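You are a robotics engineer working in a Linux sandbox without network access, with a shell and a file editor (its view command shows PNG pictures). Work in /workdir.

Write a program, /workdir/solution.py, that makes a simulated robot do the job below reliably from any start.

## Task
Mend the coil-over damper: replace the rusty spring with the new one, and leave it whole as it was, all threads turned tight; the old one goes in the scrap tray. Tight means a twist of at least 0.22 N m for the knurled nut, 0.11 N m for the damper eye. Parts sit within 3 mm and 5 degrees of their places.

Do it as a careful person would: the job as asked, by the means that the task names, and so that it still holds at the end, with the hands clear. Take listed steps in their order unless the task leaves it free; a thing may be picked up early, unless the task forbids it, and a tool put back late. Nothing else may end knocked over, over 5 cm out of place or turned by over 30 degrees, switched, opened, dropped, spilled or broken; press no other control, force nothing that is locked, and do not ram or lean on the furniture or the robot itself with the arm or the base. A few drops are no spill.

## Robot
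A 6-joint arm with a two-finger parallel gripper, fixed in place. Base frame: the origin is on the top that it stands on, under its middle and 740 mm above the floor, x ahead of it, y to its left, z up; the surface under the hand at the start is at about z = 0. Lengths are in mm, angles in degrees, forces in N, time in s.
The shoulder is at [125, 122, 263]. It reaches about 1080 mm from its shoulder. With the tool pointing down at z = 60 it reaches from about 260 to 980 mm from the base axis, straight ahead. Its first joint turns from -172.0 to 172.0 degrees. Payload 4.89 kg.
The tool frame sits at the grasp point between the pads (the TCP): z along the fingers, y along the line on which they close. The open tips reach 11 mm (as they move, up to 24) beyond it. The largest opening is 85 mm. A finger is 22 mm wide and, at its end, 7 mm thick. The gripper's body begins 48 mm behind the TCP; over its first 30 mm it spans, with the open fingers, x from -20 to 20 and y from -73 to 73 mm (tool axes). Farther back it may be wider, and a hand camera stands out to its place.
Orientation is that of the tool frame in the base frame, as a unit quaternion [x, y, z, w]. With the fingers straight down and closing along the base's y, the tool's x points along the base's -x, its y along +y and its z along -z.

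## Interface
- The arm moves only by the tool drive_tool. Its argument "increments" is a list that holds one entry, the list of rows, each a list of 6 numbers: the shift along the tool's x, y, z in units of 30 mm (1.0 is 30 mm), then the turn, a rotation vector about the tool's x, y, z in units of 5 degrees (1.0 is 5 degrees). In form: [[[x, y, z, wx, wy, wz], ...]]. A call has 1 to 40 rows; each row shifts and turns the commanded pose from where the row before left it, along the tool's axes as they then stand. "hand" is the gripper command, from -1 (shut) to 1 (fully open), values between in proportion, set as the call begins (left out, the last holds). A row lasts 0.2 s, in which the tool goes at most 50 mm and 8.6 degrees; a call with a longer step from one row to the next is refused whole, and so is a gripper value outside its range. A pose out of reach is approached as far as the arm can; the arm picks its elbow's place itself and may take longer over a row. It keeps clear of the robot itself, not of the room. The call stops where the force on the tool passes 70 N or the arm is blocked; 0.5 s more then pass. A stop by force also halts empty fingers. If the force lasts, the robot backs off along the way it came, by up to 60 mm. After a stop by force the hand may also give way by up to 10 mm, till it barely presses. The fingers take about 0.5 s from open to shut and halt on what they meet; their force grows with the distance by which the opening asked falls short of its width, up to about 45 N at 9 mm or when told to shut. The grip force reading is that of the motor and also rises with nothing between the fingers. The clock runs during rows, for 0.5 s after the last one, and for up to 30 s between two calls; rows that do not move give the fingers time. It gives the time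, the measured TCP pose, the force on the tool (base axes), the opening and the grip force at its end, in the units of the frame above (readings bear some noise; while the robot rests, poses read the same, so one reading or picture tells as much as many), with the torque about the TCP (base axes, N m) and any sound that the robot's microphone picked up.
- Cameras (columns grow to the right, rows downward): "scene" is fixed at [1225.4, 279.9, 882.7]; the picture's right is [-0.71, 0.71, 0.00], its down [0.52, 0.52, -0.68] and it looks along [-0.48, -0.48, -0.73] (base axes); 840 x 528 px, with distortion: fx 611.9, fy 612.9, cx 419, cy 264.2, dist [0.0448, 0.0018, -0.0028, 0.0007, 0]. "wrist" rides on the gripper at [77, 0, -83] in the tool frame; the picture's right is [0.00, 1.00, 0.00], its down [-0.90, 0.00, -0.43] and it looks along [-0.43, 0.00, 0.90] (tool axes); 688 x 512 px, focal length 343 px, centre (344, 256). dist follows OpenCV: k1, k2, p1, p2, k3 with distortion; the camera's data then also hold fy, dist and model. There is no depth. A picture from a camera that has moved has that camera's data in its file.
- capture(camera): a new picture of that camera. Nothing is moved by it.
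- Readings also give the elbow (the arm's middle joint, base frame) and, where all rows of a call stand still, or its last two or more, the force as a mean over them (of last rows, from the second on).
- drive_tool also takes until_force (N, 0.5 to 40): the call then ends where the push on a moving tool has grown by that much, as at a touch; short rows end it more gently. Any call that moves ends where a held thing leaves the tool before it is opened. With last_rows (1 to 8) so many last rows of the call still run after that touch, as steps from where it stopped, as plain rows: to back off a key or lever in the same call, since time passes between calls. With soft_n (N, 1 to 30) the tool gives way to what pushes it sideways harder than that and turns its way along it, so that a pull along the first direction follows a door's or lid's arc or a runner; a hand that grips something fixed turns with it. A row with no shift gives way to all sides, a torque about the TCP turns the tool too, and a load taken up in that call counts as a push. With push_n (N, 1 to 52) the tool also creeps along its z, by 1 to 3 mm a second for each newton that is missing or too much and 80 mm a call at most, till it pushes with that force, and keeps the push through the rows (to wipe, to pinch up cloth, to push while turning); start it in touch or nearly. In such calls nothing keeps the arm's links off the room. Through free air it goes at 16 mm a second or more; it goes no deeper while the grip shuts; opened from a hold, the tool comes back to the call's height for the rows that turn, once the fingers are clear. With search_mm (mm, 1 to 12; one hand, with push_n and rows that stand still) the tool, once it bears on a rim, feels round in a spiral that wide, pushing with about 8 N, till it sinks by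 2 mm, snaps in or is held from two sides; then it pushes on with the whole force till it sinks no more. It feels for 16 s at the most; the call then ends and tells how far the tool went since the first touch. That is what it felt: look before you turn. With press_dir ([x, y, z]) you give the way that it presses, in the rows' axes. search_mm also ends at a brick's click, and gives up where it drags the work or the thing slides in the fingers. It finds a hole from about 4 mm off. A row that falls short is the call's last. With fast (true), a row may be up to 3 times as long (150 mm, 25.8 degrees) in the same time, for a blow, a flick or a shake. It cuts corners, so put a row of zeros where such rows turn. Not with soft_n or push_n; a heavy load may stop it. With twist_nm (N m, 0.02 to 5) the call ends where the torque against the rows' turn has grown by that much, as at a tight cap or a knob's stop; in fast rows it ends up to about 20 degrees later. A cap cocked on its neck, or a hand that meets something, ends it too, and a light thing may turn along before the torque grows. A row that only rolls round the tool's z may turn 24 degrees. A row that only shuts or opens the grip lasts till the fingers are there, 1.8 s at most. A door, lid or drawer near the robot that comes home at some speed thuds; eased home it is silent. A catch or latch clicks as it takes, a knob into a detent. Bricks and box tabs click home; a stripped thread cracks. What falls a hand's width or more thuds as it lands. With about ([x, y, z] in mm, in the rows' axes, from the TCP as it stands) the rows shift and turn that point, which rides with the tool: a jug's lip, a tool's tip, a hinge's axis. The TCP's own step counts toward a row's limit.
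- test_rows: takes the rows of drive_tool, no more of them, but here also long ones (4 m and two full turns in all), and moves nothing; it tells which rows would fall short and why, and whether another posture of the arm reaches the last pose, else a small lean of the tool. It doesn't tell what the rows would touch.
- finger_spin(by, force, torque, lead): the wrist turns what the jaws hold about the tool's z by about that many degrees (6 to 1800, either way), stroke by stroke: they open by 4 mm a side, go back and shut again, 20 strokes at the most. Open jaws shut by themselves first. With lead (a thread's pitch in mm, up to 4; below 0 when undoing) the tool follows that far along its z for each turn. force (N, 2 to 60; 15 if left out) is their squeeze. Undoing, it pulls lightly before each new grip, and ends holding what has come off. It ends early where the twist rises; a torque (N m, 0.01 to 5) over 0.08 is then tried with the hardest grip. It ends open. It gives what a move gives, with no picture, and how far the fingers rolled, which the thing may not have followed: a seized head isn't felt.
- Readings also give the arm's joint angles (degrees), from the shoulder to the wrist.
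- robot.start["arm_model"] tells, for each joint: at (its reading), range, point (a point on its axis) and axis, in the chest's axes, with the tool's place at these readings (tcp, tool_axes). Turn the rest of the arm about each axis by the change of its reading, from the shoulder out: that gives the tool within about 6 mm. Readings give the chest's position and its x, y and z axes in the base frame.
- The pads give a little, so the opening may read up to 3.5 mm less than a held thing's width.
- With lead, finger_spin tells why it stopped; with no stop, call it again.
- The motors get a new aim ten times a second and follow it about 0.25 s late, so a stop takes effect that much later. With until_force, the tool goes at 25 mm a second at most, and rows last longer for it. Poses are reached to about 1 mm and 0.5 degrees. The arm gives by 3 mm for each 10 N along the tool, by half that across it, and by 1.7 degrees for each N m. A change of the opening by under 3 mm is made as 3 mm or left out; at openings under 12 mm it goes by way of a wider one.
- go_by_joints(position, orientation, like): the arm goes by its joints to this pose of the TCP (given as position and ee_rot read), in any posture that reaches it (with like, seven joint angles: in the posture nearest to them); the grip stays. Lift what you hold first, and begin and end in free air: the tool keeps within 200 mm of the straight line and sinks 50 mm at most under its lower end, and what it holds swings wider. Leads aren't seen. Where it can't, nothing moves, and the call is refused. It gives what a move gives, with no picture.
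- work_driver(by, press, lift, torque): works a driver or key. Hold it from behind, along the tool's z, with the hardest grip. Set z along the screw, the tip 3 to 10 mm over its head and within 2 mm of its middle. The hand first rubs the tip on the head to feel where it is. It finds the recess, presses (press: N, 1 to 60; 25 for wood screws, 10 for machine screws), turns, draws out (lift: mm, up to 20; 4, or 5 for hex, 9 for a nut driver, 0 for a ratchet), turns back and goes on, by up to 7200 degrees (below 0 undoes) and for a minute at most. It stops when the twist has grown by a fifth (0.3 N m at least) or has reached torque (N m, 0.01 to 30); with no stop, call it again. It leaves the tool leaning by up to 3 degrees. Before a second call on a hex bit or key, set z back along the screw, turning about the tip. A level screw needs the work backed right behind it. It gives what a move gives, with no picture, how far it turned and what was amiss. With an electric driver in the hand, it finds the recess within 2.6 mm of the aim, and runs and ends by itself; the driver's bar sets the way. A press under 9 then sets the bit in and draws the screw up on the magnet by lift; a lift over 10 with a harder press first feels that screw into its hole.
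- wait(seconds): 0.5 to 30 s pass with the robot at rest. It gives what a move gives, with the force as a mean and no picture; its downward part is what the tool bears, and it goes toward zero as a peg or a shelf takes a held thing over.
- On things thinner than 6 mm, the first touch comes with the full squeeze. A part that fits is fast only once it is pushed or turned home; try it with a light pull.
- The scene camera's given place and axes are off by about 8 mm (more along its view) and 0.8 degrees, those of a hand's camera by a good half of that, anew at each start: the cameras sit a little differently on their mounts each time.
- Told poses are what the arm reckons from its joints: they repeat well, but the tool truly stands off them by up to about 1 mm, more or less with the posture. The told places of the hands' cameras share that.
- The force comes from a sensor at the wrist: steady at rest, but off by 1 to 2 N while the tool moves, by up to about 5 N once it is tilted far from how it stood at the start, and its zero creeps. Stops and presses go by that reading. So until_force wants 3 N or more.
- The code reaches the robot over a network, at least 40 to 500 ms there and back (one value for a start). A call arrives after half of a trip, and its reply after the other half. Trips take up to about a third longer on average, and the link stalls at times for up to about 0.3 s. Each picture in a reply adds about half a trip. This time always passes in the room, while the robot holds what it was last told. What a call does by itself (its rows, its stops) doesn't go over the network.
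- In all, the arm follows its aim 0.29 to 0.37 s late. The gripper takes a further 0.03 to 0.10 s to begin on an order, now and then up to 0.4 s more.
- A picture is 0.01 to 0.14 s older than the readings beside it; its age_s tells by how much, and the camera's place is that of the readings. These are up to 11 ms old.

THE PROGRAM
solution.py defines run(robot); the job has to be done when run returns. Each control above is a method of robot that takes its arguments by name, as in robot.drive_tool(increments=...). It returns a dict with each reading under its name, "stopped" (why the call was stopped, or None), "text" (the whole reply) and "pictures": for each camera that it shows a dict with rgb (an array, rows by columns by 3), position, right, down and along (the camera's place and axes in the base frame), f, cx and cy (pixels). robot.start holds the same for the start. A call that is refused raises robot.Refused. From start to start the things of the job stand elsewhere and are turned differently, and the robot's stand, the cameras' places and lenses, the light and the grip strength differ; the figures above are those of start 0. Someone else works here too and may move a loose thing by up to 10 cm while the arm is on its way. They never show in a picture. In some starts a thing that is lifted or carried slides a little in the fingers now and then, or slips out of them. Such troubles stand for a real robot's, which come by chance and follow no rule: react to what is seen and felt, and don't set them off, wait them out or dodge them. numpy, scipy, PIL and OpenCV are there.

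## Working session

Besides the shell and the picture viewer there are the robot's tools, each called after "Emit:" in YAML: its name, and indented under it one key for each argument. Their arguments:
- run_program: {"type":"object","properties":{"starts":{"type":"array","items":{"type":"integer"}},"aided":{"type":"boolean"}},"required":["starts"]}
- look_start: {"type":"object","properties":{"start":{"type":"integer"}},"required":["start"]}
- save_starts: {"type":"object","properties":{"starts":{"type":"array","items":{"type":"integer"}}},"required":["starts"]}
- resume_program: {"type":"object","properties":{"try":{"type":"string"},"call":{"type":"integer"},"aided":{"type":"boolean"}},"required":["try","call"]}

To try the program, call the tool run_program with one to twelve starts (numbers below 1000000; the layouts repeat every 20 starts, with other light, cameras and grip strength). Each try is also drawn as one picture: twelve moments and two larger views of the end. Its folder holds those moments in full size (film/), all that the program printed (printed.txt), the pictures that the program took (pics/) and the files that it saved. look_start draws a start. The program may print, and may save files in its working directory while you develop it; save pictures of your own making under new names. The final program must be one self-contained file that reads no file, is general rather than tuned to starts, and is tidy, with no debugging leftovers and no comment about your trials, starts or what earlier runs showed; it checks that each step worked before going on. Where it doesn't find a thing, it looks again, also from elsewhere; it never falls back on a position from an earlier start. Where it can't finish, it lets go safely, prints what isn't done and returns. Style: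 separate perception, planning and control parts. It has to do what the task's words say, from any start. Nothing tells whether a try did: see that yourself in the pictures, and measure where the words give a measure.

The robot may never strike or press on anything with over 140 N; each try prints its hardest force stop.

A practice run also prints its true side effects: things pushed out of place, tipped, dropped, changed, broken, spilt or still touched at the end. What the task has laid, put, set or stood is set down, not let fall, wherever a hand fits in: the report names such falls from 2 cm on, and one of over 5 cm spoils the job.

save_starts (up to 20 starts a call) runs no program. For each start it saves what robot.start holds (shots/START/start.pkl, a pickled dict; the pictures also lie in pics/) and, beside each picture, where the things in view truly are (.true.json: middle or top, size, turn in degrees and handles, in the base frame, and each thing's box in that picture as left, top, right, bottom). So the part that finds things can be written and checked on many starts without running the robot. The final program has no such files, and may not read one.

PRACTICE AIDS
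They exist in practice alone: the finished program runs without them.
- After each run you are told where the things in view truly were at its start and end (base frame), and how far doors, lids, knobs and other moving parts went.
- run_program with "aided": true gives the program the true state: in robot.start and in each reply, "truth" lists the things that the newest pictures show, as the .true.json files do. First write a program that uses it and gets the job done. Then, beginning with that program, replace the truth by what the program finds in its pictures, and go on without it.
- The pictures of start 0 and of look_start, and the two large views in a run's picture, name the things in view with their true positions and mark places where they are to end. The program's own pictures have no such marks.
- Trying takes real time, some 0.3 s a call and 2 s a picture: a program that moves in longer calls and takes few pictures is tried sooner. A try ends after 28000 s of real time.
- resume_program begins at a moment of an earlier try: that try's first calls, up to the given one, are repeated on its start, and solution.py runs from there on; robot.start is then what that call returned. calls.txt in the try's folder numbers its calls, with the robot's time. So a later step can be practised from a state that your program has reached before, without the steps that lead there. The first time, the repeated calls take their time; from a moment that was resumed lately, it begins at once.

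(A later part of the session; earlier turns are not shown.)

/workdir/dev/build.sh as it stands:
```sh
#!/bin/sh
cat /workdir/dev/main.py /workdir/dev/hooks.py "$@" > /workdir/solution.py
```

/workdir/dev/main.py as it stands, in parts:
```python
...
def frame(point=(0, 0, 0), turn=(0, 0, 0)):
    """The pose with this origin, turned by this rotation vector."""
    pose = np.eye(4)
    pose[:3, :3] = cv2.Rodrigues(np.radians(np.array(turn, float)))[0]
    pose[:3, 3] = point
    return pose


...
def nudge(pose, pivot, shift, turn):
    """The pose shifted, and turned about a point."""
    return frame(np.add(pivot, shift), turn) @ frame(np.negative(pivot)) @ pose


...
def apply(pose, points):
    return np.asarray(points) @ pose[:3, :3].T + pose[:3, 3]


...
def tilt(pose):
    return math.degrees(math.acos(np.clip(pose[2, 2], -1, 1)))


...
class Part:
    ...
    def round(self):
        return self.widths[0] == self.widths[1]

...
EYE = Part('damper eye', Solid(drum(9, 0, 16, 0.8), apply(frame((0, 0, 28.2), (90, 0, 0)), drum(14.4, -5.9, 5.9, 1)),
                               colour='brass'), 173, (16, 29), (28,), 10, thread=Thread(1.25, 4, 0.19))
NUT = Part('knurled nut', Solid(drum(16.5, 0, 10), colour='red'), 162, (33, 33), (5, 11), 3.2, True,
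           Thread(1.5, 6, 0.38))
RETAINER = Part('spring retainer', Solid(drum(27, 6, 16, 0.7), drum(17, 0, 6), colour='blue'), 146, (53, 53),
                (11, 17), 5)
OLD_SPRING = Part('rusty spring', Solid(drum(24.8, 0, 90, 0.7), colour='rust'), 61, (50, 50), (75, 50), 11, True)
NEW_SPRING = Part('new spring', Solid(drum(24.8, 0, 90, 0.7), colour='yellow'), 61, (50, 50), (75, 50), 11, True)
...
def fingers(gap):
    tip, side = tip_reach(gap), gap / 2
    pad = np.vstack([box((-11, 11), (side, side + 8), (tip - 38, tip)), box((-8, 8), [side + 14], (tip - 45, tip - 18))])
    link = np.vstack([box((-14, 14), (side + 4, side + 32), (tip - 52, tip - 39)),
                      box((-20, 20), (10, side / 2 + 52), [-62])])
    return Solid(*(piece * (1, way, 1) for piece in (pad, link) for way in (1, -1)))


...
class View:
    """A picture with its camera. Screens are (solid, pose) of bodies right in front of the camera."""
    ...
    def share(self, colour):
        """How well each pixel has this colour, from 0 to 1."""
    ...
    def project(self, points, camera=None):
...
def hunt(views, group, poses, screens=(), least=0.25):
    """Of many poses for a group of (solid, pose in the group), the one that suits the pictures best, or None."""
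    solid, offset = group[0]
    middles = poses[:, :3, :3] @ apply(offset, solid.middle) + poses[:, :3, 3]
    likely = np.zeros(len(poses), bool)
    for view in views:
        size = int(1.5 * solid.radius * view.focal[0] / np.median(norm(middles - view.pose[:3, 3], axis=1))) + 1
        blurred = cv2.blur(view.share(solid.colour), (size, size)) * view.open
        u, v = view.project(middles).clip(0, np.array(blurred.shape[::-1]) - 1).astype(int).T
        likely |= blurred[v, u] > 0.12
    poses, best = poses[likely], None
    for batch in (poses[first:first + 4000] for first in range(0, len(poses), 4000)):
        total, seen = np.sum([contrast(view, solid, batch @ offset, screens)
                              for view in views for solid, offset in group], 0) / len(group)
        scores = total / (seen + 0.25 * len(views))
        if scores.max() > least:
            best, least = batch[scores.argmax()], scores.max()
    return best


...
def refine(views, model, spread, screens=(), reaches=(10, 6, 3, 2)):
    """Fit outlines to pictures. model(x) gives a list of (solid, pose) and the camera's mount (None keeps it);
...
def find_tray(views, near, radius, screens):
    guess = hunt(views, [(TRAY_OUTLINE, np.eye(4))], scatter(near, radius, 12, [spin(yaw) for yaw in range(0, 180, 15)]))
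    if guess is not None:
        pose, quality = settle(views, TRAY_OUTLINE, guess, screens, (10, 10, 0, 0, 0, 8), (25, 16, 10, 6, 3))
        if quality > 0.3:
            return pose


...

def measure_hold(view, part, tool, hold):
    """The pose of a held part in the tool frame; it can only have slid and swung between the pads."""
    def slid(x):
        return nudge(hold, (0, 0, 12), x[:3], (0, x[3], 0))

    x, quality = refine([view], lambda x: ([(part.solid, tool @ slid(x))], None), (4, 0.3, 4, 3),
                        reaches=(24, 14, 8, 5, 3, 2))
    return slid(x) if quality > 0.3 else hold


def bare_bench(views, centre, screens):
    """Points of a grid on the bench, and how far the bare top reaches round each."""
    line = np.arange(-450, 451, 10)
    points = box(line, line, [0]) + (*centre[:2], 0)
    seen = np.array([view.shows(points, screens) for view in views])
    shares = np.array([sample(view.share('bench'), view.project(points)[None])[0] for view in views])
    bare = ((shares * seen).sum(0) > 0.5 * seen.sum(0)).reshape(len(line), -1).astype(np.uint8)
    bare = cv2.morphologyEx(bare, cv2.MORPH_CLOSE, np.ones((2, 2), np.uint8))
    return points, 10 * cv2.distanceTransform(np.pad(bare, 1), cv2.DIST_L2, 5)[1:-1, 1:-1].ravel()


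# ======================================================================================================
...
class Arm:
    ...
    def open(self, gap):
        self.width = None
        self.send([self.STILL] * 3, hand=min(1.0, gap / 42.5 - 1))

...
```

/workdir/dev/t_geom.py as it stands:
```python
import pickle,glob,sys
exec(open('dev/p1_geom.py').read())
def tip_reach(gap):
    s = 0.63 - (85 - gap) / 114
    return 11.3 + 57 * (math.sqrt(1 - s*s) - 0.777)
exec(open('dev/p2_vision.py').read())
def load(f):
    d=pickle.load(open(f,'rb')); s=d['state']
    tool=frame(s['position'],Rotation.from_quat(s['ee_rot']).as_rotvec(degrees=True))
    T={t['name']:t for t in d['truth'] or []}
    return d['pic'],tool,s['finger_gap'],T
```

View /tmp/a.png

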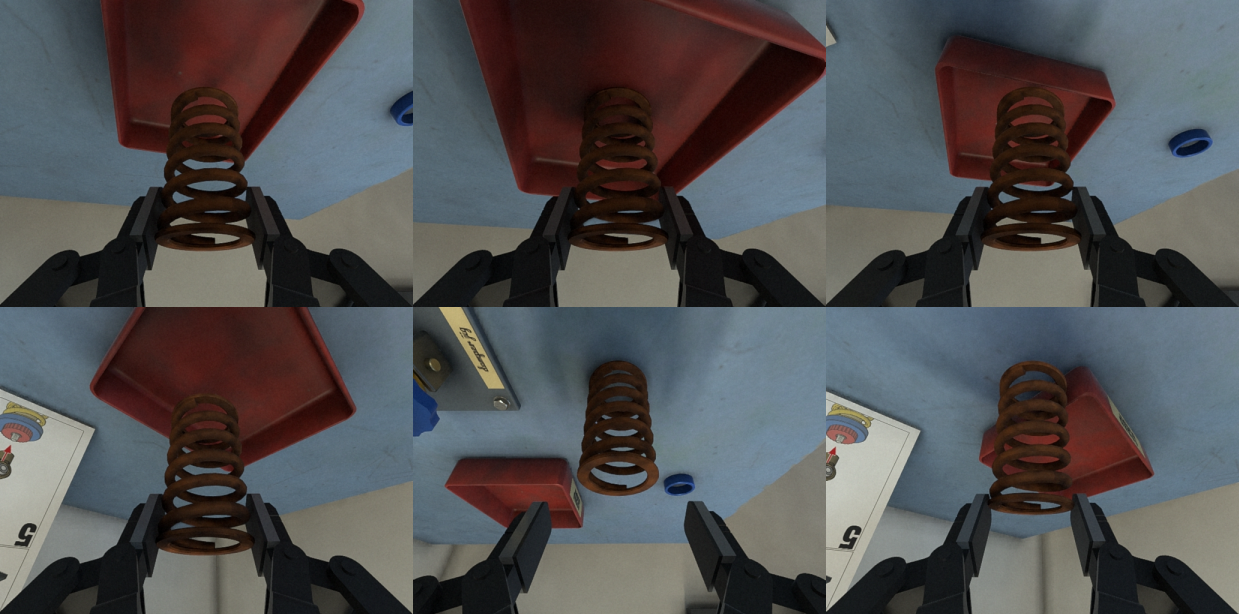

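```bash
cd /workdir && cp dev/main.py dev/main_v1.py && python - <<'EOF'
s=open('dev/main.py').read()
def rep(a,b,cnt=1):
    global s
    assert s.count(a)>=1,a
    s=s.replace(a,b)
def between(a,b,new):
    global s
    i=s.index(a); j=s.index(b,i); s=s[:i]+new+s[j:]
rep("blurred = cv2.blur(view.share(solid.colour), (size, size)) * view.open","blurred = cv2.blur(view.share(solid.colour) * view.open, (size, size))")
between("def measure_hold(","def bare_bench(",'''def measure_hold(view, part, tool, hold):
    """The pose of a held part in the tool frame; it can only have slid and swung between the pads."""
    def slid(start, x):
        return nudge(start, (0, 0, 12), x[:3], (0, x[3], 0))

    def fit(start):
        x, quality = refine([view], lambda x: ([(part.solid, tool @ slid(start, x))], None), (4, 0.3, 4, 3),
                            reaches=(24, 14, 8, 5, 3, 2))
        return slid(start, x), quality

    slides = itertools.product(range(-16, 17, 4), [0], range(-8, 29, 4), range(-24, 25, 6))
    guess = hunt([view], [(part.solid, np.eye(4))], np.array([tool @ slid(hold, x) for x in slides]))
    best, quality = fit(hold)
    if guess is not None:
        far, far_quality = fit(inv(tool) @ guess)
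        if far_quality > quality + 0.1:
            best, quality = far, far_quality
    return best if quality > 0.3 else hold


''')
open('dev/main.py','w').write(s)
EOF
cat > dev/t8.py <<'EOF'
import sys,pickle,glob,time
sys.path.insert(0,'dev')
from main import *
PARTS={p.name:p for p in (EYE,NUT,RETAINER,OLD_SPRING,NEW_SPRING)}
def load(f,hide=False):
    d=pickle.load(open(f,'rb')); st=d['state']
    tool=frame(st['position'],Rotation.from_quat(st['ee_rot']).as_rotvec(degrees=True))
    sc=[(fingers(round(min(85,st['finger_gap']))),tool)]
    if hide and d['load']: sc.append((PARTS[d['load'][0]].solid,tool@d['load'][1]))
    return d,tool,View(d['pic'],sc,d['mount']),{t['name']:t for t in d['truth'] or []}
if __name__=='__main__':
  for r in sys.argv[1:]:
    for f in sorted(glob.glob(f'runs/{r}/v*.pkl')):
        d,tool,v,T=load(f)
        if not d['load']: continue
        part=PARTS[d['load'][0]]; t=time.time(); h=measure_hold(v,part,tool,d['load'][1])
        tr=T.get(part.name)
        out=f"{f[5:]} {part.name} err {np.round(apply(tool@h,part.solid.middle)-tr['centre'],1)} tilt {tilt(tool@h):.1f}/{tr.get('tilt')} {time.time()-t:.2f}"
        if part is OLD_SPRING and 'scrap tray' in T:
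            d['load']=(part.name,h); v=View(d['pic'],v.screens+[(part.solid,tool@h)],d['mount'])
            p=find_tray([v],d['things']['tray'][:3,3],140,[])
            out+=f" z {tool[2,3]:.0f} tray {None if p is None else np.round(p[:2,3]-T['scrap tray']['top'][:2])}"
        print(out)
EOF
python dev/t8.py 010_start8 010_start0 | cut -c1-150
```

```text
010_start8/v011.pkl damper eye err [-0.1 -0.1 -0.1] tilt 0.4/0 0.05
010_start8/v013.pkl knurled nut err [-0.2  0.1  0.3] tilt 0.1/0 0.05
010_start8/v017.pkl spring retainer err [-0.2 -0.5 -0.1] tilt 0.4/0 0.05Traceback (most recent call last):
  File "/workdir/dev/t8.py", line 22, in <module>
    out+=f" z {tool[2,3]:.0f} tray {None if p is None else np.round(p[:2,3]-T['scrap tray']['top'][:2])}"
                                                                            ~~~~~~~~~~~~~~~^^^^^^^
KeyError: 'top'
```

```bash
cd /workdir && sed -i "s/T\['scrap tray'\]\['top'\]\[:2\]/T['scrap tray'].get('top',T['scrap tray'].get('centre'))[:2]/" dev/t8.py && python - <<'EOF'
import pickle
d=pickle.load(open('/workdir/runs/010_start8/v021.pkl','rb'))
for t in d['truth']: print(t)
EOF
python dev/t8.py 010_start8 010_start0 | cut -c1-150
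```

```text
{'name': 'new spring', 'centre': [265.0, -485.0, 45.0], 'size': [53.0, 53.0, 91.0], 'yaw': -49.0, 'tilt': 0, 'foot_top_z': [-1.0, 91.0]}
{'name': 'spring retainer', 'centre': [293.0, -633.0, 8.0], 'size': [54.0, 54.0, 16.0], 'yaw': 119.0, 'tilt': 0, 'foot_top_z': [0.0, 16.0]}
{'name': 'knurled nut', 'centre': [504.0, -533.0, 5.0], 'size': [34.0, 34.0, 10.0], 'yaw': 69.0, 'tilt': 0, 'foot_top_z': [0.0, 10.0]}
{'name': 'damper eye', 'centre': [374.0, -562.0, 21.0], 'size': [29.0, 18.0, 42.0], 'yaw': 113.0, 'tilt': 0, 'foot_top_z': [0.0, 43.0]}
{'name': 'rusty spring', 'centre': [618.0, -839.0, 101.0], 'size': [53.0, 53.0, 91.0], 'yaw': 165.0, 'tilt': 0, 'foot_top_z': [55.0, 147.0]}
{'name': 'scrap tray', 'top': [619.0, -838.0, 4.0], 'size': [164.0, 134.0], 'yaw': 135.0}
{'name': 'scrap tray', 'centre': [619.0, -838.0, 20.0], 'size': [170.0, 140.0, 40.0], 'yaw': 135.0, 'tilt': 0, 'foot_top_z': [0.0, 40.0]}
{'name': 'bearing spacer', 'centre': [764.0, -665.0, 8.0], 'size': [44.0, 44.0, 15.0], 'yaw': 145.0, 'tilt': 0, 'foot_top_z': [0.0, 15.0]}
{'name': 'leaflet', 'centre': [249.0, -844.0, 133.0], 'size': [420.0, 193.0, 265.0], 'yaw': 140.0, 'tilt': 0, 'foot_top_z': [0.0, 265.0]}
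010_start8/v011.pkl damper eye err [-0.1 -0.1 -0.1] tilt 0.4/0 0.05
010_start8/v013.pkl knurled nut err [-0.2  0.1  0.3] tilt 0.1/0 0.05
010_start8/v017.pkl spring retainer err [-0.2 -0.5 -0.1] tilt 0.4/0 0.06
010_start8/v021.pkl rusty spring err [-0.3  0.5  0.4] tilt 0.6/0 0.05 z 139 tray [-1.  1.]
010_start8/v022.pkl rusty spring err [-0.2  0.5  0.4] tilt 0.2/0 0.05 z 138 tray [-1.  1.]
010_start8/v023.pkl rusty spring err [ 0.8 -0.1  0.6] tilt 0.3/0 0.05 z 87 tray [-1.  1.]
010_start8/v024.pkl rusty spring err [-0.9 -0.1  0.9] tilt 0.2/1 0.05 z 138 tray [ 1. -1.]
010_start8/v025.pkl rusty spring err [-0.8 -0.   0.9] tilt 0.2/1 0.05 z 138 tray [ 1. -1.]
010_start8/v026.pkl rusty spring err [0.1 0.4 0.6] tilt 0.1/1 0.05 z 123 tray [ 1. -1.]
010_start8/v027.pkl rusty spring err [-0.9  0.3  0.6] tilt 0.3/0 0.05 z 138 tray [ 1. -1.]
010_start8/v028.pkl rusty spring err [-0.7  0.1  1.3] tilt 0.3/0 0.06 z 138 tray [ 1. -1.]
010_start8/v029.pkl rusty spring err [ 0.3 -0.   0.6] tilt 0.3/0 0.05 z 123 tray [ 1. -1.]
010_start8/v030.pkl rusty spring err [-0.2  0.3 -0.1] tilt 0.3/0 0.06 z 109 tray [ 0. -2.]
010_start8/v034.pkl rusty spring err [-0.   0.3  0.2] tilt 0.6/0 0.05 z 139 tray [1. 0.]
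010_start8/v035.pkl rusty spring err [0.1 0.9 0.5] tilt 0.2/0 0.06 z 140 tray [ 1. -0.]
010_start8/v036.pkl rusty spring err [-0.6  0.5  0.7] tilt 0.2/1 0.05 z 113 tray None
010_start8/v040.pkl rusty spring err [-0.7 -0.   0.5] tilt 0.5/0 0.06 z 139 tray [-1.  0.]
010_start8/v041.pkl rusty spring err [-0.2  0.6  0.9] tilt 0.3/1 0.06 z 139 tray [-0.  0.]
010_start8/v042.pkl rusty spring err [0.7 0.2 0.9] tilt 0.2/1 0.05 z 88 tray [-1.  1.]
010_start8/v043.pkl rusty spring err [-0.5  0.5  0.9] tilt 0.3/0 0.06 z 140 tray [ 1. -1.]
010_start8/v044.pkl rusty spring err [-0.3  0.5  0.8] tilt 0.4/0 0.06 z 139 tray [ 1. -1.]
010_start8/v045.pkl rusty spring err [0.4 0.3 0.5] tilt 0.6/0 0.05 z 124 tray [ 1. -1.]
010_start8/v046.pkl rusty spring err [-0.2  0.7  0.3] tilt 0.4/1 0.05 z 111 tray [ 0. -2.]
010_start8/v050.pkl rusty spring err [-0.9 -2.1  0.6] tilt 23.4/11 0.06 z 139 tray [-2. -5.]
010_start8/v051.pkl rusty spring err [-0.9 -2.8 -0.1] tilt 24.8/11 0.06 z 139 tray [-2. -4.]
010_start8/v052.pkl rusty spring err [-0.4 -2.7  0.9] tilt 24.3/11 0.06 z 112 tray [ 0. -3.]
010_start8/v053.pkl rusty spring err [ 0.2 -2.8  0.3] tilt 23.6/11 0.05 z 110 tray [16. -8.]
010_start8/v054.pkl rusty spring err [ 0.1 -2.9  0.6] tilt 23.8/11 0.05 z 111 tray [-15. -12.]
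010_start8/v055.pkl rusty spring err [ 0.  -2.9  1. ] tilt 23.3/11 0.06 z 111 tray [-0. -3.]
010_start8/v056.pkl rusty spring err [-0.2 -2.4  0.6] tilt 23.8/11 0.06 z 112 tray [-27. -11.]
010_start8/v057.pkl rusty spring err [-0.3 -2.5  1.3] tilt 23.2/11 0.06 z 113 tray [1. 0.]
010_start8/v058.pkl rusty spring err [-3.5 -5.4 23. ] tilt 0.3/11 0.05 z 111 tray [-19.   0.]
010_start8/v059.pkl rusty spring err [-3.3 -5.4 23.1] tilt 0.2/12 0.06 z 114 tray [ 0. -4.]
010_start0/v010.pkl damper eye err [-0.1  0.2  0.5] tilt 0.1/0 0.05
010_start0/v012.pkl knurled nut err [0.1 0.4 0.6] tilt 0.4/0 0.05
010_start0/v016.pkl spring retainer err [ 0.7 -0.3  0.3] tilt 0.7/0 0.06
010_start0/v020.pkl rusty spring err [ 0.8 -0.4  0.4] tilt 2.0/0 0.06 z 142 tray [3. 0.]
010_start0/v021.pkl rusty spring err [1.3 0.2 0.6] tilt 0.1/2 0.06 z 141 tray [3. 0.]
010_start0/v022.pkl rusty spring err [ 1.2 -0.  -0.1] tilt 0.5/2 0.06 z 90 tray [4. 0.]
010_start0/v023.pkl rusty spring err [ 1.2 -0.3 -0.7] tilt 0.6/2 0.06 z 113 tray [ 5. -4.]
010_start0/v027.pkl rusty spring err [ 0.7 -0.3  0.9] tilt 0.5/0 0.05 z 140 tray [3. 0.]
010_start0/v028.pkl rusty spring err [ 0.1 -0.   0.6] tilt 0.1/1 0.05 z 140 tray [4. 0.]
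010_start0/v029.pkl rusty spring err [ 0.2 -0.3  0.7] tilt 0.1/1 0.06 z 125 tray [ 3. -0.]
010_start0/v030.pkl rusty spring err [ 0.2 -0.4  0.4] tilt 0.4/1 0.06 z 140 tray [4. 0.]
010_start0/v031.pkl rusty spring err [ 0.3 -0.1  0.5] tilt 0.2/1 0.05 z 140 tray [4. 0.]
010_start0/v032.pkl rusty spring err [ 0.6 -0.1  0.5] tilt 0.2/0 0.06 z 125 tray [3. 0.]
010_start0/v033.pkl rusty spring err [0.7 0.2 0.9] tilt 0.3/1 0.06 z 141 tray [ 4. -0.]
010_start0/v034.pkl rusty spring err [0.6 0.2 0.9] tilt 0.3/1 0.06 z 140 tray [ 3. -0.]
010_start0/v035.pkl rusty spring err [0.9 0.2 0.9] tilt 0.3/1 0.05 z 126 tray [ 4. -0.]
010_start0/v036.pkl rusty spring err [ 1.  -0.5 -0.3] tilt 0.8/0 0.05 z 114 tray None
010_start0/v040.pkl rusty spring err [ 0.8 -0.3 -0.1] tilt 1.1/0 0.06 z 141 tray [3. 0.]
010_start0/v041.pkl rusty spring err [ 0.4 -0.5  0.1] tilt 0.3/1 0.05 z 141 tray [3. 0.]
010_start0/v042.pkl rusty spring err [0.5 0.4 0.4] tilt 0.3/1 0.06 z 125 tray [3. 0.]
010_start0/v043.pkl rusty spring err [ 0.6 -0.7  0.6] tilt 0.2/1 0.06 z 142 tray [4. 0.]
010_start0/v044.pkl rusty spring err [ 1.1 -0.1 -0.3] tilt 0.2/1 0.06 z 141 tray [3. 0.]
010_start0/v045.pkl rusty spring err [ 1.  -0.4  0.4] tilt 0.2/1 0.06 z 125 tray [ 4. -0.]
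010_start0/v046.pkl rusty spring err [ 1.1 -0.3 -0.2] tilt 0.3/1 0.06 z 141 tray [4. 0.]
010_start0/v047.pkl rusty spring err [ 0.2 -0.8  0.2] tilt 0.3/1 0.06 z 141 tray [4. 0.]
010_start0/v048.pkl rusty spring err [ 0.9 -0.5  0.6] tilt 0.2/1 0.05 z 126 tray [ 4. -0.]
010_start0/v049.pkl rusty spring err [ 0.7 -0.6 -0.3] tilt 0.2/1 0.05 z 113 tray None
010_start0/v053.pkl rusty spring err [0.1 0.  0.3] tilt 0.3/0 0.05 z 141 tray [4. 0.]
010_start0/v054.pkl rusty spring err [0.9 0.1 0.3] tilt 0.3/0 0.05 z 141 tray [4. 0.]
010_start0/v055.pkl rusty spring err [ 0.4 -0.4  0.5] tilt 0.2/0 0.05 z 125 tray [4. 0.]
010_start0/v056.pkl rusty spring err [ 0.7 -0.4 -0.2] tilt 0.2/1 0.05 z 141 tray [4. 0.]
010_start0/v057.pkl rusty spring err [ 0.6 -0.4 -0.2] tilt 0.2/1 0.05 z 140 tray [4. 0.]
010_start0/v058.pkl rusty spring err [0.2 0.3 0.4] tilt 0.2/0 0.05 z 125 tray [4. 0.]
010_start0/v059.pkl rusty spring err [0.6 0.4 0.3] tilt 0.4/1 0.05 z 141 tray [4. 0.]
010_start0/v060.pkl rusty spring err [0.9 0.  0.1] tilt 0.4/1 0.05 z 140 tray [3. 0.]
010_start0/v061.pkl rusty spring err [1.1 0.2 0.3] tilt 0.4/1 0.05 z 125 tray [4. 0.]
010_start0/v062.pkl rusty spring err [ 1.   0.  -0.2] tilt 0.6/0 0.06 z 114 tray None
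010_start0/v066.pkl rusty spring err [ 1.  -0.5 -0.4] tilt 0.9/0 0.05 z 139 tray [3. 0.]
010_start0/v067.pkl rusty spring err [ 0.5 -0.4  0.4] tilt 0.2/1 0.05 z 140 tray [4. 0.]
010_start0/v068.pkl rusty spring err [ 1.1 -0.3  0.4] tilt 0.3/1 0.05 z 125 tray [3. 0.]
010_start0/v069.pkl rusty spring err [0.2 0.1 0.4] tilt 0.4/1 0.05 z 141 tray [3. 0.]
010_start0/v070.pkl rusty spring err [ 0.4 -0.3  0.6] tilt 0.3/1 0.05 z 140 tray [ 3. -0.]
010_start0/v071.pkl rusty spring err [ 0.4 -0.2  0.3] tilt 0.4/1 0.05 z 125 tray [ 3. -0.]
010_start0/v072.pkl rusty spring err [0.7 0.3 0.7] tilt 0.2/1 0.05 z 140 tray [3. 0.]
010_start0/v073.pkl rusty spring err [0.8 0.3 0.7] tilt 0.1/1 0.06 z 140 tray [3. 0.]
010_start0/v074.pkl rusty spring err [0.6 0.3 0.3] tilt 0.1/1 0.05 z 125 tray [3. 0.]
010_start0/v075.pkl rusty spring err [ 1.5 -0.3 -0.2] tilt 0.6/1 0.05 z 113 tray None
010_start0/v079.pkl rusty spring err [1.  0.1 0.8] tilt 0.3/0 0.06 z 140 tray [3. 0.]
010_start0/v080.pkl rusty spring err [0.6 0.3 0.8] tilt 0.1/1 0.06 z 140 tray [3. 0.]
010_start0/v081.pkl rusty spring err [0.6 0.  0.4] tilt 0.1/1 0.06 z 125 tray [3. 0.]
010_start0/v082.pkl rusty spring err [0.7 0.2 0.6] tilt 0.1/1 0.06 z 140 tray [3. 0.]
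010_start0/v083.pkl rusty spring err [0.7 0.1 0.5] tilt 0.1/1 0.05 z 140 tray [3. 0.]
010_start0/v084.pkl rusty spring err [ 0.2 -0.5  0.3] tilt 0.2/1 0.05 z 125 tray [3. 0.]
010_start0/v085.pkl rusty spring err [ 0.2 -0.6  0.5] tilt 0.1/1 0.05 z 140 tray [ 3. -0.]
010_start0/v086.pkl rusty spring err [ 0.3 -0.7  0.5] tilt 0.2/1 0.06 z 140 tray [ 3. -0.]
010_start0/v087.pkl rusty spring err [ 0.5 -0.8  0.4] tilt 0.2/1 0.05 z 124 tray [ 3. -0.]
010_start0/v088.pkl rusty spring err [ 1.  -0.4  0. ] tilt 0.6/1 0.06 z 113 tray None
```

```bash
cd /workdir && sed -n 1,40p dev/t1.py | head -30; cat > /tmp/x.py <<'EOF'
import sys; sys.path.insert(0,'dev')
from t8 import *
import main
def draw(v,items):
    im=np.ascontiguousarray(v.rgb.clip(0,255).astype(np.uint8)[...,::-1])
    for solid,pose,c in items:
        for p in solid.pieces:
            cv2.polylines(im,[cv2.convexHull(v.project(apply(pose,p)).astype(np.int32))],True,c,1)
    return im
ims=[]
rf=main.refine
def rf2(*a,**k):
    r=rf(*a,**k); print('   ',np.round(r[0],1),round(r[1],2)); return r
main.refine=rf2
for n in (46,50,52,58):
    d,tool,v,T=load(f'runs/010_start8/v{n:03d}.pkl'); print(n,T['rusty spring'])
    h=measure_hold(v,OLD_SPRING,tool,d['load'][1])
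    ims.append(draw(v,[(OLD_SPRING.solid,tool@h,(0,255,0))])[60:420,180:520])
cv2.imwrite('/tmp/a.png',np.hstack(ims))
EOF
python /tmp/x.py
```

```text
exec(open('dev/t_geom.py').read())
import time
def fingers(gap):
    tip, side = tip_reach(gap), gap / 2
    pad = np.vstack([box((-11.5, 11.5), (side, side + 8), (tip - 38, tip)), box((-8, 8), [side + 14], (tip - 45, tip - 18))])
    link = np.vstack([box((-14, 14), (side + 4, side + 32), (tip - 52, tip - 39)), box((-20, 20), (10, side / 2 + 52), [-62])])
    return Solid(*(piece * (1, way, 1) for piece in (pad, link) for way in (1, -1)))
NUT=Solid(drum(16.5,0,10),colour='red')
RET=Solid(np.vstack([drum(27,6.7,15.3),drum(26.3,6,16)]),drum(17,0,6),colour='blue')
ring=apply(frame((0,0,28.2),(90,0,0)),np.vstack([drum(14.4,-4.9,4.9),drum(13.4,-5.9,5.9)]))
EYE=Solid(drum(9,0,16),ring,colour='brass')
SPR=Solid(drum(24.8,0,90),colour='yellow')
OLD=Solid(drum(24.8,0,90),colour='rust')
TRAY=Solid(np.vstack([drum(10,2,39,16)+(x,y,0) for x in(-75,75) for y in(-60,60)]),colour='red')
FACE=Solid(apply(frame(turn=(28,0,0)),box((-212,212),(-1,0),(0,305))),colour='white')
FACE2=Solid(FACE.corners,colour='not bench')
CARD=Solid(np.vstack([FACE.corners,box((-212,212),[-215],[0])]))
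def draw(view,bodies,screens=(),crop=None,scale=3):
    im=np.clip(view.rgb*1.3,0,255).astype(np.uint8); im=cv2.resize(im,None,fx=scale,fy=scale,interpolation=cv2.INTER_CUBIC)
    allp=[]
    for i,(s,p) in enumerate(bodies):
        pts,px,n=outline(view,s,p,[*screens,*bodies[:i],*bodies[i+1:]]); allp.append(px)
        for q in px: cv2.circle(im,tuple(int(round(c)) for c in (q+.5)*scale-.5),1,(0,255,0),-1)
    for s,p in view.screens:
        for piece in s.pieces:
            h=cv2.convexHull(((view.project(apply(p,piece))+.5)*scale).astype(np.int32)); cv2.polylines(im,[h],True,(255,0,255),1)
    if crop:
        c=np.vstack(allp); c=(c.min(0)+c.max(0))/2*scale; im=cv2.getRectSubPix(im,(crop,crop),(float(c[0]),float(c[1])))
    return im
def tile(ims,cols,out='pics/m.png'):
46 {'name': 'rusty spring', 'centre': [584.0, -613.0, 72.0], 'size': [53.0, 53.0, 91.0], 'yaw': 150.0, 'tilt': 1, 'foot_top_z': [26.0, 118.0]}
    [ 0.1 -0.   0.1  0. ] 0.66
    [ 0.5 -0.   0.8 -3.9] 0.42
50 {'name': 'rusty spring', 'centre': [600.0, -835.0, 79.0], 'size': [53.0, 53.0, 91.0], 'yaw': 107.0, 'tilt': 11, 'foot_top_z': [27.0, 130.0]}
    [5.7 0.3 5.6 2.4] 0.23
    [ 0.5  0.1  0.8 -0.6] 0.54
52 {'name': 'rusty spring', 'centre': [583.0, -607.0, 52.0], 'size': [53.0, 53.0, 91.0], 'yaw': 122.0, 'tilt': 11, 'foot_top_z': [0.0, 104.0]}
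    [-2.5  0.1 -1.3 -0.3] 0.25
    [ 0.1  0.1  1.1 -0.1] 0.48
58 {'name': 'rusty spring', 'centre': [347.0, -707.0, 49.0], 'size': [53.0, 53.0, 91.0], 'yaw': 121.0, 'tilt': 11, 'foot_top_z': [-3.0, 101.0]}
    [-1.8  0.1 -0.3 -0.6] 0.13
    [ 1.9  0.  -2.8  1.2] 0.18
```

View /tmp/a.png

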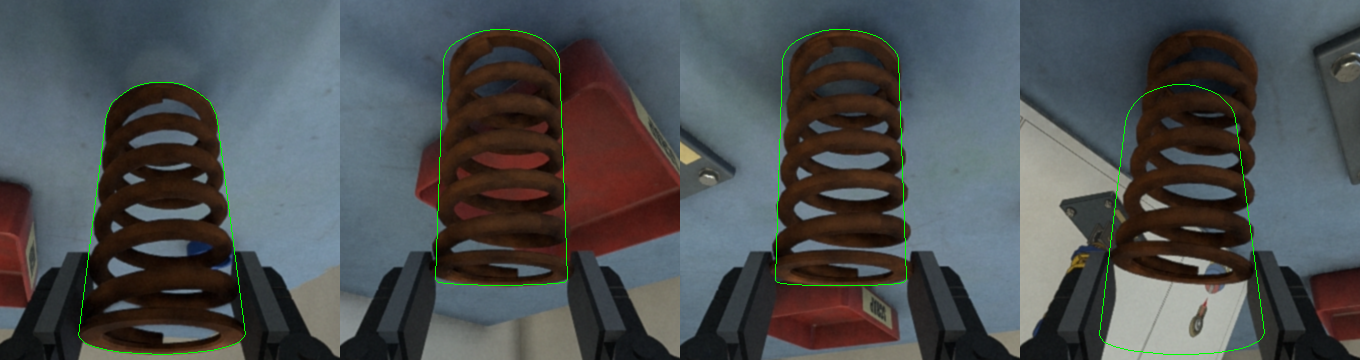

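```bash
cd /workdir && python - <<'EOF'
s=open('dev/main.py').read()
def rep(a,b,cnt=1):
    global s
    assert s.count(a)>=1,a
    s=s.replace(a,b)
def between(a,b,new):
    global s
    i=s.index(a); j=s.index(b,i); s=s[:i]+new+s[j:]
between("def measure_hold(","def bare_bench(",'''def measure_hold(view, part, tool, hold):
    """The pose of a held part in the tool frame. It may have slid and swung between the pads, and if it has
    slid far, to the very fingertips, it may hang askew as well."""
    def slid(start, x):
        return nudge(start, (0, 0, 12), x[:3], (x[4], x[3], 0))

    def fit(start, askew):
        x, quality = refine([view], lambda x: ([(part.solid, tool @ slid(start, x))], None), (4, 0.3, 4, 3, askew),
                            reaches=(24, 14, 8, 5, 3, 2))
        return slid(start, x), quality

    slides = itertools.product(range(-16, 17, 4), [0], range(-8, 29, 4), range(-24, 25, 6), (-6, 0, 6))
    guess = hunt([view], [(part.solid, np.eye(4))], np.array([tool @ slid(hold, x) for x in slides]))
    best, quality = fit(hold, 0.05)
    if guess is not None:
        far, far_quality = fit(inv(tool) @ guess, 4)
        if far_quality > quality + 0.15:
            best, quality = far, far_quality
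    return best if quality > 0.3 else hold


''')
open('dev/main.py','w').write(s)
EOF
python /tmp/x.py; python dev/t8.py 010_start8 010_start1 | cut -c1-150 | awk 'NR<5 || /v05|start1/'
```

```text
46 {'name': 'rusty spring', 'centre': [584.0, -613.0, 72.0], 'size': [53.0, 53.0, 91.0], 'yaw': 150.0, 'tilt': 1, 'foot_top_z': [26.0, 118.0]}
    [ 0.1 -0.1  0.1  0.   0. ] 0.66
    [ 0.5 -0.   0.8 -3.7  0.5] 0.42
50 {'name': 'rusty spring', 'centre': [600.0, -835.0, 79.0], 'size': [53.0, 53.0, 91.0], 'yaw': 107.0, 'tilt': 11, 'foot_top_z': [27.0, 130.0]}
    [ 5.8  0.3  5.5  2.4 -0. ] 0.23
    [ 0.5  0.   0.8 -0.7 -0.6] 0.52
52 {'name': 'rusty spring', 'centre': [583.0, -607.0, 52.0], 'size': [53.0, 53.0, 91.0], 'yaw': 122.0, 'tilt': 11, 'foot_top_z': [0.0, 104.0]}
    [-2.4  0.1 -1.2 -0.3 -0. ] 0.25
    [ 0.6 -0.   0.6 -0.9 -1.8] 0.44
58 {'name': 'rusty spring', 'centre': [347.0, -707.0, 49.0], 'size': [53.0, 53.0, 91.0], 'yaw': 121.0, 'tilt': 11, 'foot_top_z': [-3.0, 101.0]}
    [-1.9  0.1 -0.2 -0.6 -0. ] 0.12
    [ 0.   0.  -1.1 -0.3 -2.5] 0.47
010_start8/v011.pkl damper eye err [-0.1 -0.1 -0.1] tilt 0.4/0 0.11
010_start8/v013.pkl knurled nut err [-0.2  0.2  0.4] tilt 0.2/0 0.10
010_start8/v017.pkl spring retainer err [-0.2 -0.5 -0.1] tilt 0.4/0 0.11
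010_start8/v021.pkl rusty spring err [-0.3  0.5  0.4] tilt 0.5/0 0.11 z 139 tray [-1.  1.]
010_start8/v050.pkl rusty spring err [-0.6 -2.3  0.6] tilt 23.3/11 0.11 z 139 tray [-1. -5.]
010_start8/v051.pkl rusty spring err [-0.6 -2.8  0. ] tilt 24.2/11 0.11 z 139 tray [-2. -4.]
010_start8/v052.pkl rusty spring err [ 0.6 -2.5  1.1] tilt 23.5/11 0.12 z 112 tray None
010_start8/v053.pkl rusty spring err [ 1.5 -2.5  0.6] tilt 22.6/11 0.11 z 110 tray [16. -8.]
010_start8/v054.pkl rusty spring err [ 0.9 -3.   0.7] tilt 23.4/11 0.12 z 111 tray [-15. -12.]
010_start8/v055.pkl rusty spring err [ 0.6 -3.   0.8] tilt 23.3/11 0.12 z 111 tray [-0. -3.]
010_start8/v056.pkl rusty spring err [ 0.5 -2.6  0.5] tilt 23.5/11 0.11 z 112 tray [-27. -11.]
010_start8/v057.pkl rusty spring err [ 0.6 -2.6  1.2] tilt 23.0/11 0.11 z 113 tray [1. 0.]
010_start8/v058.pkl rusty spring err [ 0.1 -3.2  0.7] tilt 24.5/11 0.10 z 111 tray [-19.   0.]
010_start8/v059.pkl rusty spring err [ 0.3 -0.9  0.6] tilt 16.4/12 0.11 z 114 tray [-1. -6.]
010_start1/v010.pkl damper eye err [-0.1 -0.3 -0.2] tilt 0.7/0 0.10
010_start1/v012.pkl knurled nut err [-0.6 -0.1  0.6] tilt 0.2/0 0.10
010_start1/v016.pkl spring retainer err [-0.3 -0.   0.3] tilt 0.5/0 0.11
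010_start1/v020.pkl rusty spring err [-0.   0.2  0.3] tilt 2.0/0 0.11 z 142 tray [ 2. -0.]
010_start1/v021.pkl rusty spring err [ 1.  -0.4 -0.3] tilt 0.5/2 0.11 z 141 tray [2. 0.]
010_start1/v022.pkl rusty spring err [ 0.9 -0.6 -0.1] tilt 0.4/1 0.11 z 89 tray [3. 0.]
010_start1/v023.pkl rusty spring err [ 1.  -0.2 -0.3] tilt 0.4/1 0.12 z 140 tray [2. 0.]
010_start1/v024.pkl rusty spring err [ 1.  -0.2 -0.3] tilt 0.4/1 0.11 z 140 tray [2. 0.]
010_start1/v025.pkl rusty spring err [ 0.3 -0.4 -0.1] tilt 0.4/1 0.12 z 140 tray [-14. -15.]
010_start1/v026.pkl rusty spring err [ 0.8 -0.2  0.4] tilt 0.3/2 0.11 z 141 tray [1. 0.]
010_start1/v027.pkl rusty spring err [ 0.1 -0.1  0.4] tilt 0.3/2 0.12 z 112 tray [ 1. -4.]
010_start1/v031.pkl rusty spring err [-0.2  0.2 -0. ] tilt 1.6/1 0.12 z 141 tray [1. 0.]
010_start1/v032.pkl rusty spring err [0.7 0.  0.5] tilt 0.2/2 0.11 z 142 tray [ 2. -0.]
010_start1/v033.pkl rusty spring err [0.1 0.7 0.2] tilt 2.1/4 0.11 z 114 tray None
010_start1/v037.pkl rusty spring err [-0.2 -0.6  0.1] tilt 0.6/0 0.12 z 142 tray [3. 0.]
010_start1/v038.pkl rusty spring err [-0.2 -0.1  0.2] tilt 0.2/1 0.11 z 140 tray [3. 0.]
010_start1/v039.pkl rusty spring err [-0.  -0.1  0.4] tilt 0.2/1 0.12 z 125 tray [3. 1.]
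010_start1/v040.pkl rusty spring err [-0.5 -0.2  0.1] tilt 0.4/1 0.11 z 140 tray [3. 0.]
010_start1/v041.pkl rusty spring err [-0.4 -0.4  0.4] tilt 0.2/1 0.11 z 141 tray [3. 0.]
010_start1/v042.pkl rusty spring err [ 0.4 -0.2  0.4] tilt 0.2/1 0.11 z 125 tray [3. 0.]
010_start1/v043.pkl rusty spring err [-0.4 -0.1  0. ] tilt 0.3/1 0.12 z 140 tray [3. 0.]
010_start1/v044.pkl rusty spring err [ 0.4 -0.3 -0.1] tilt 0.5/1 0.11 z 140 tray [3. 0.]
010_start1/v045.pkl rusty spring err [-0.3 -0.3  0.6] tilt 0.5/1 0.11 z 125 tray [3. 1.]
010_start1/v046.pkl rusty spring err [ 2.3 -0.7 -1.3] tilt 4.3/1 0.11 z 112 tray None
010_start1/v050.pkl rusty spring err [-0.4 -0.5 -0.2] tilt 1.0/0 0.12 z 140 tray [3. 0.]
010_start1/v051.pkl rusty spring err [ 0.4 -0.2  0.4] tilt 0.2/1 0.12 z 140 tray [3. 0.]
010_start1/v052.pkl rusty spring err [-0.1 -0.4 -0.1] tilt 1.7/1 0.12 z 112 tray None
```

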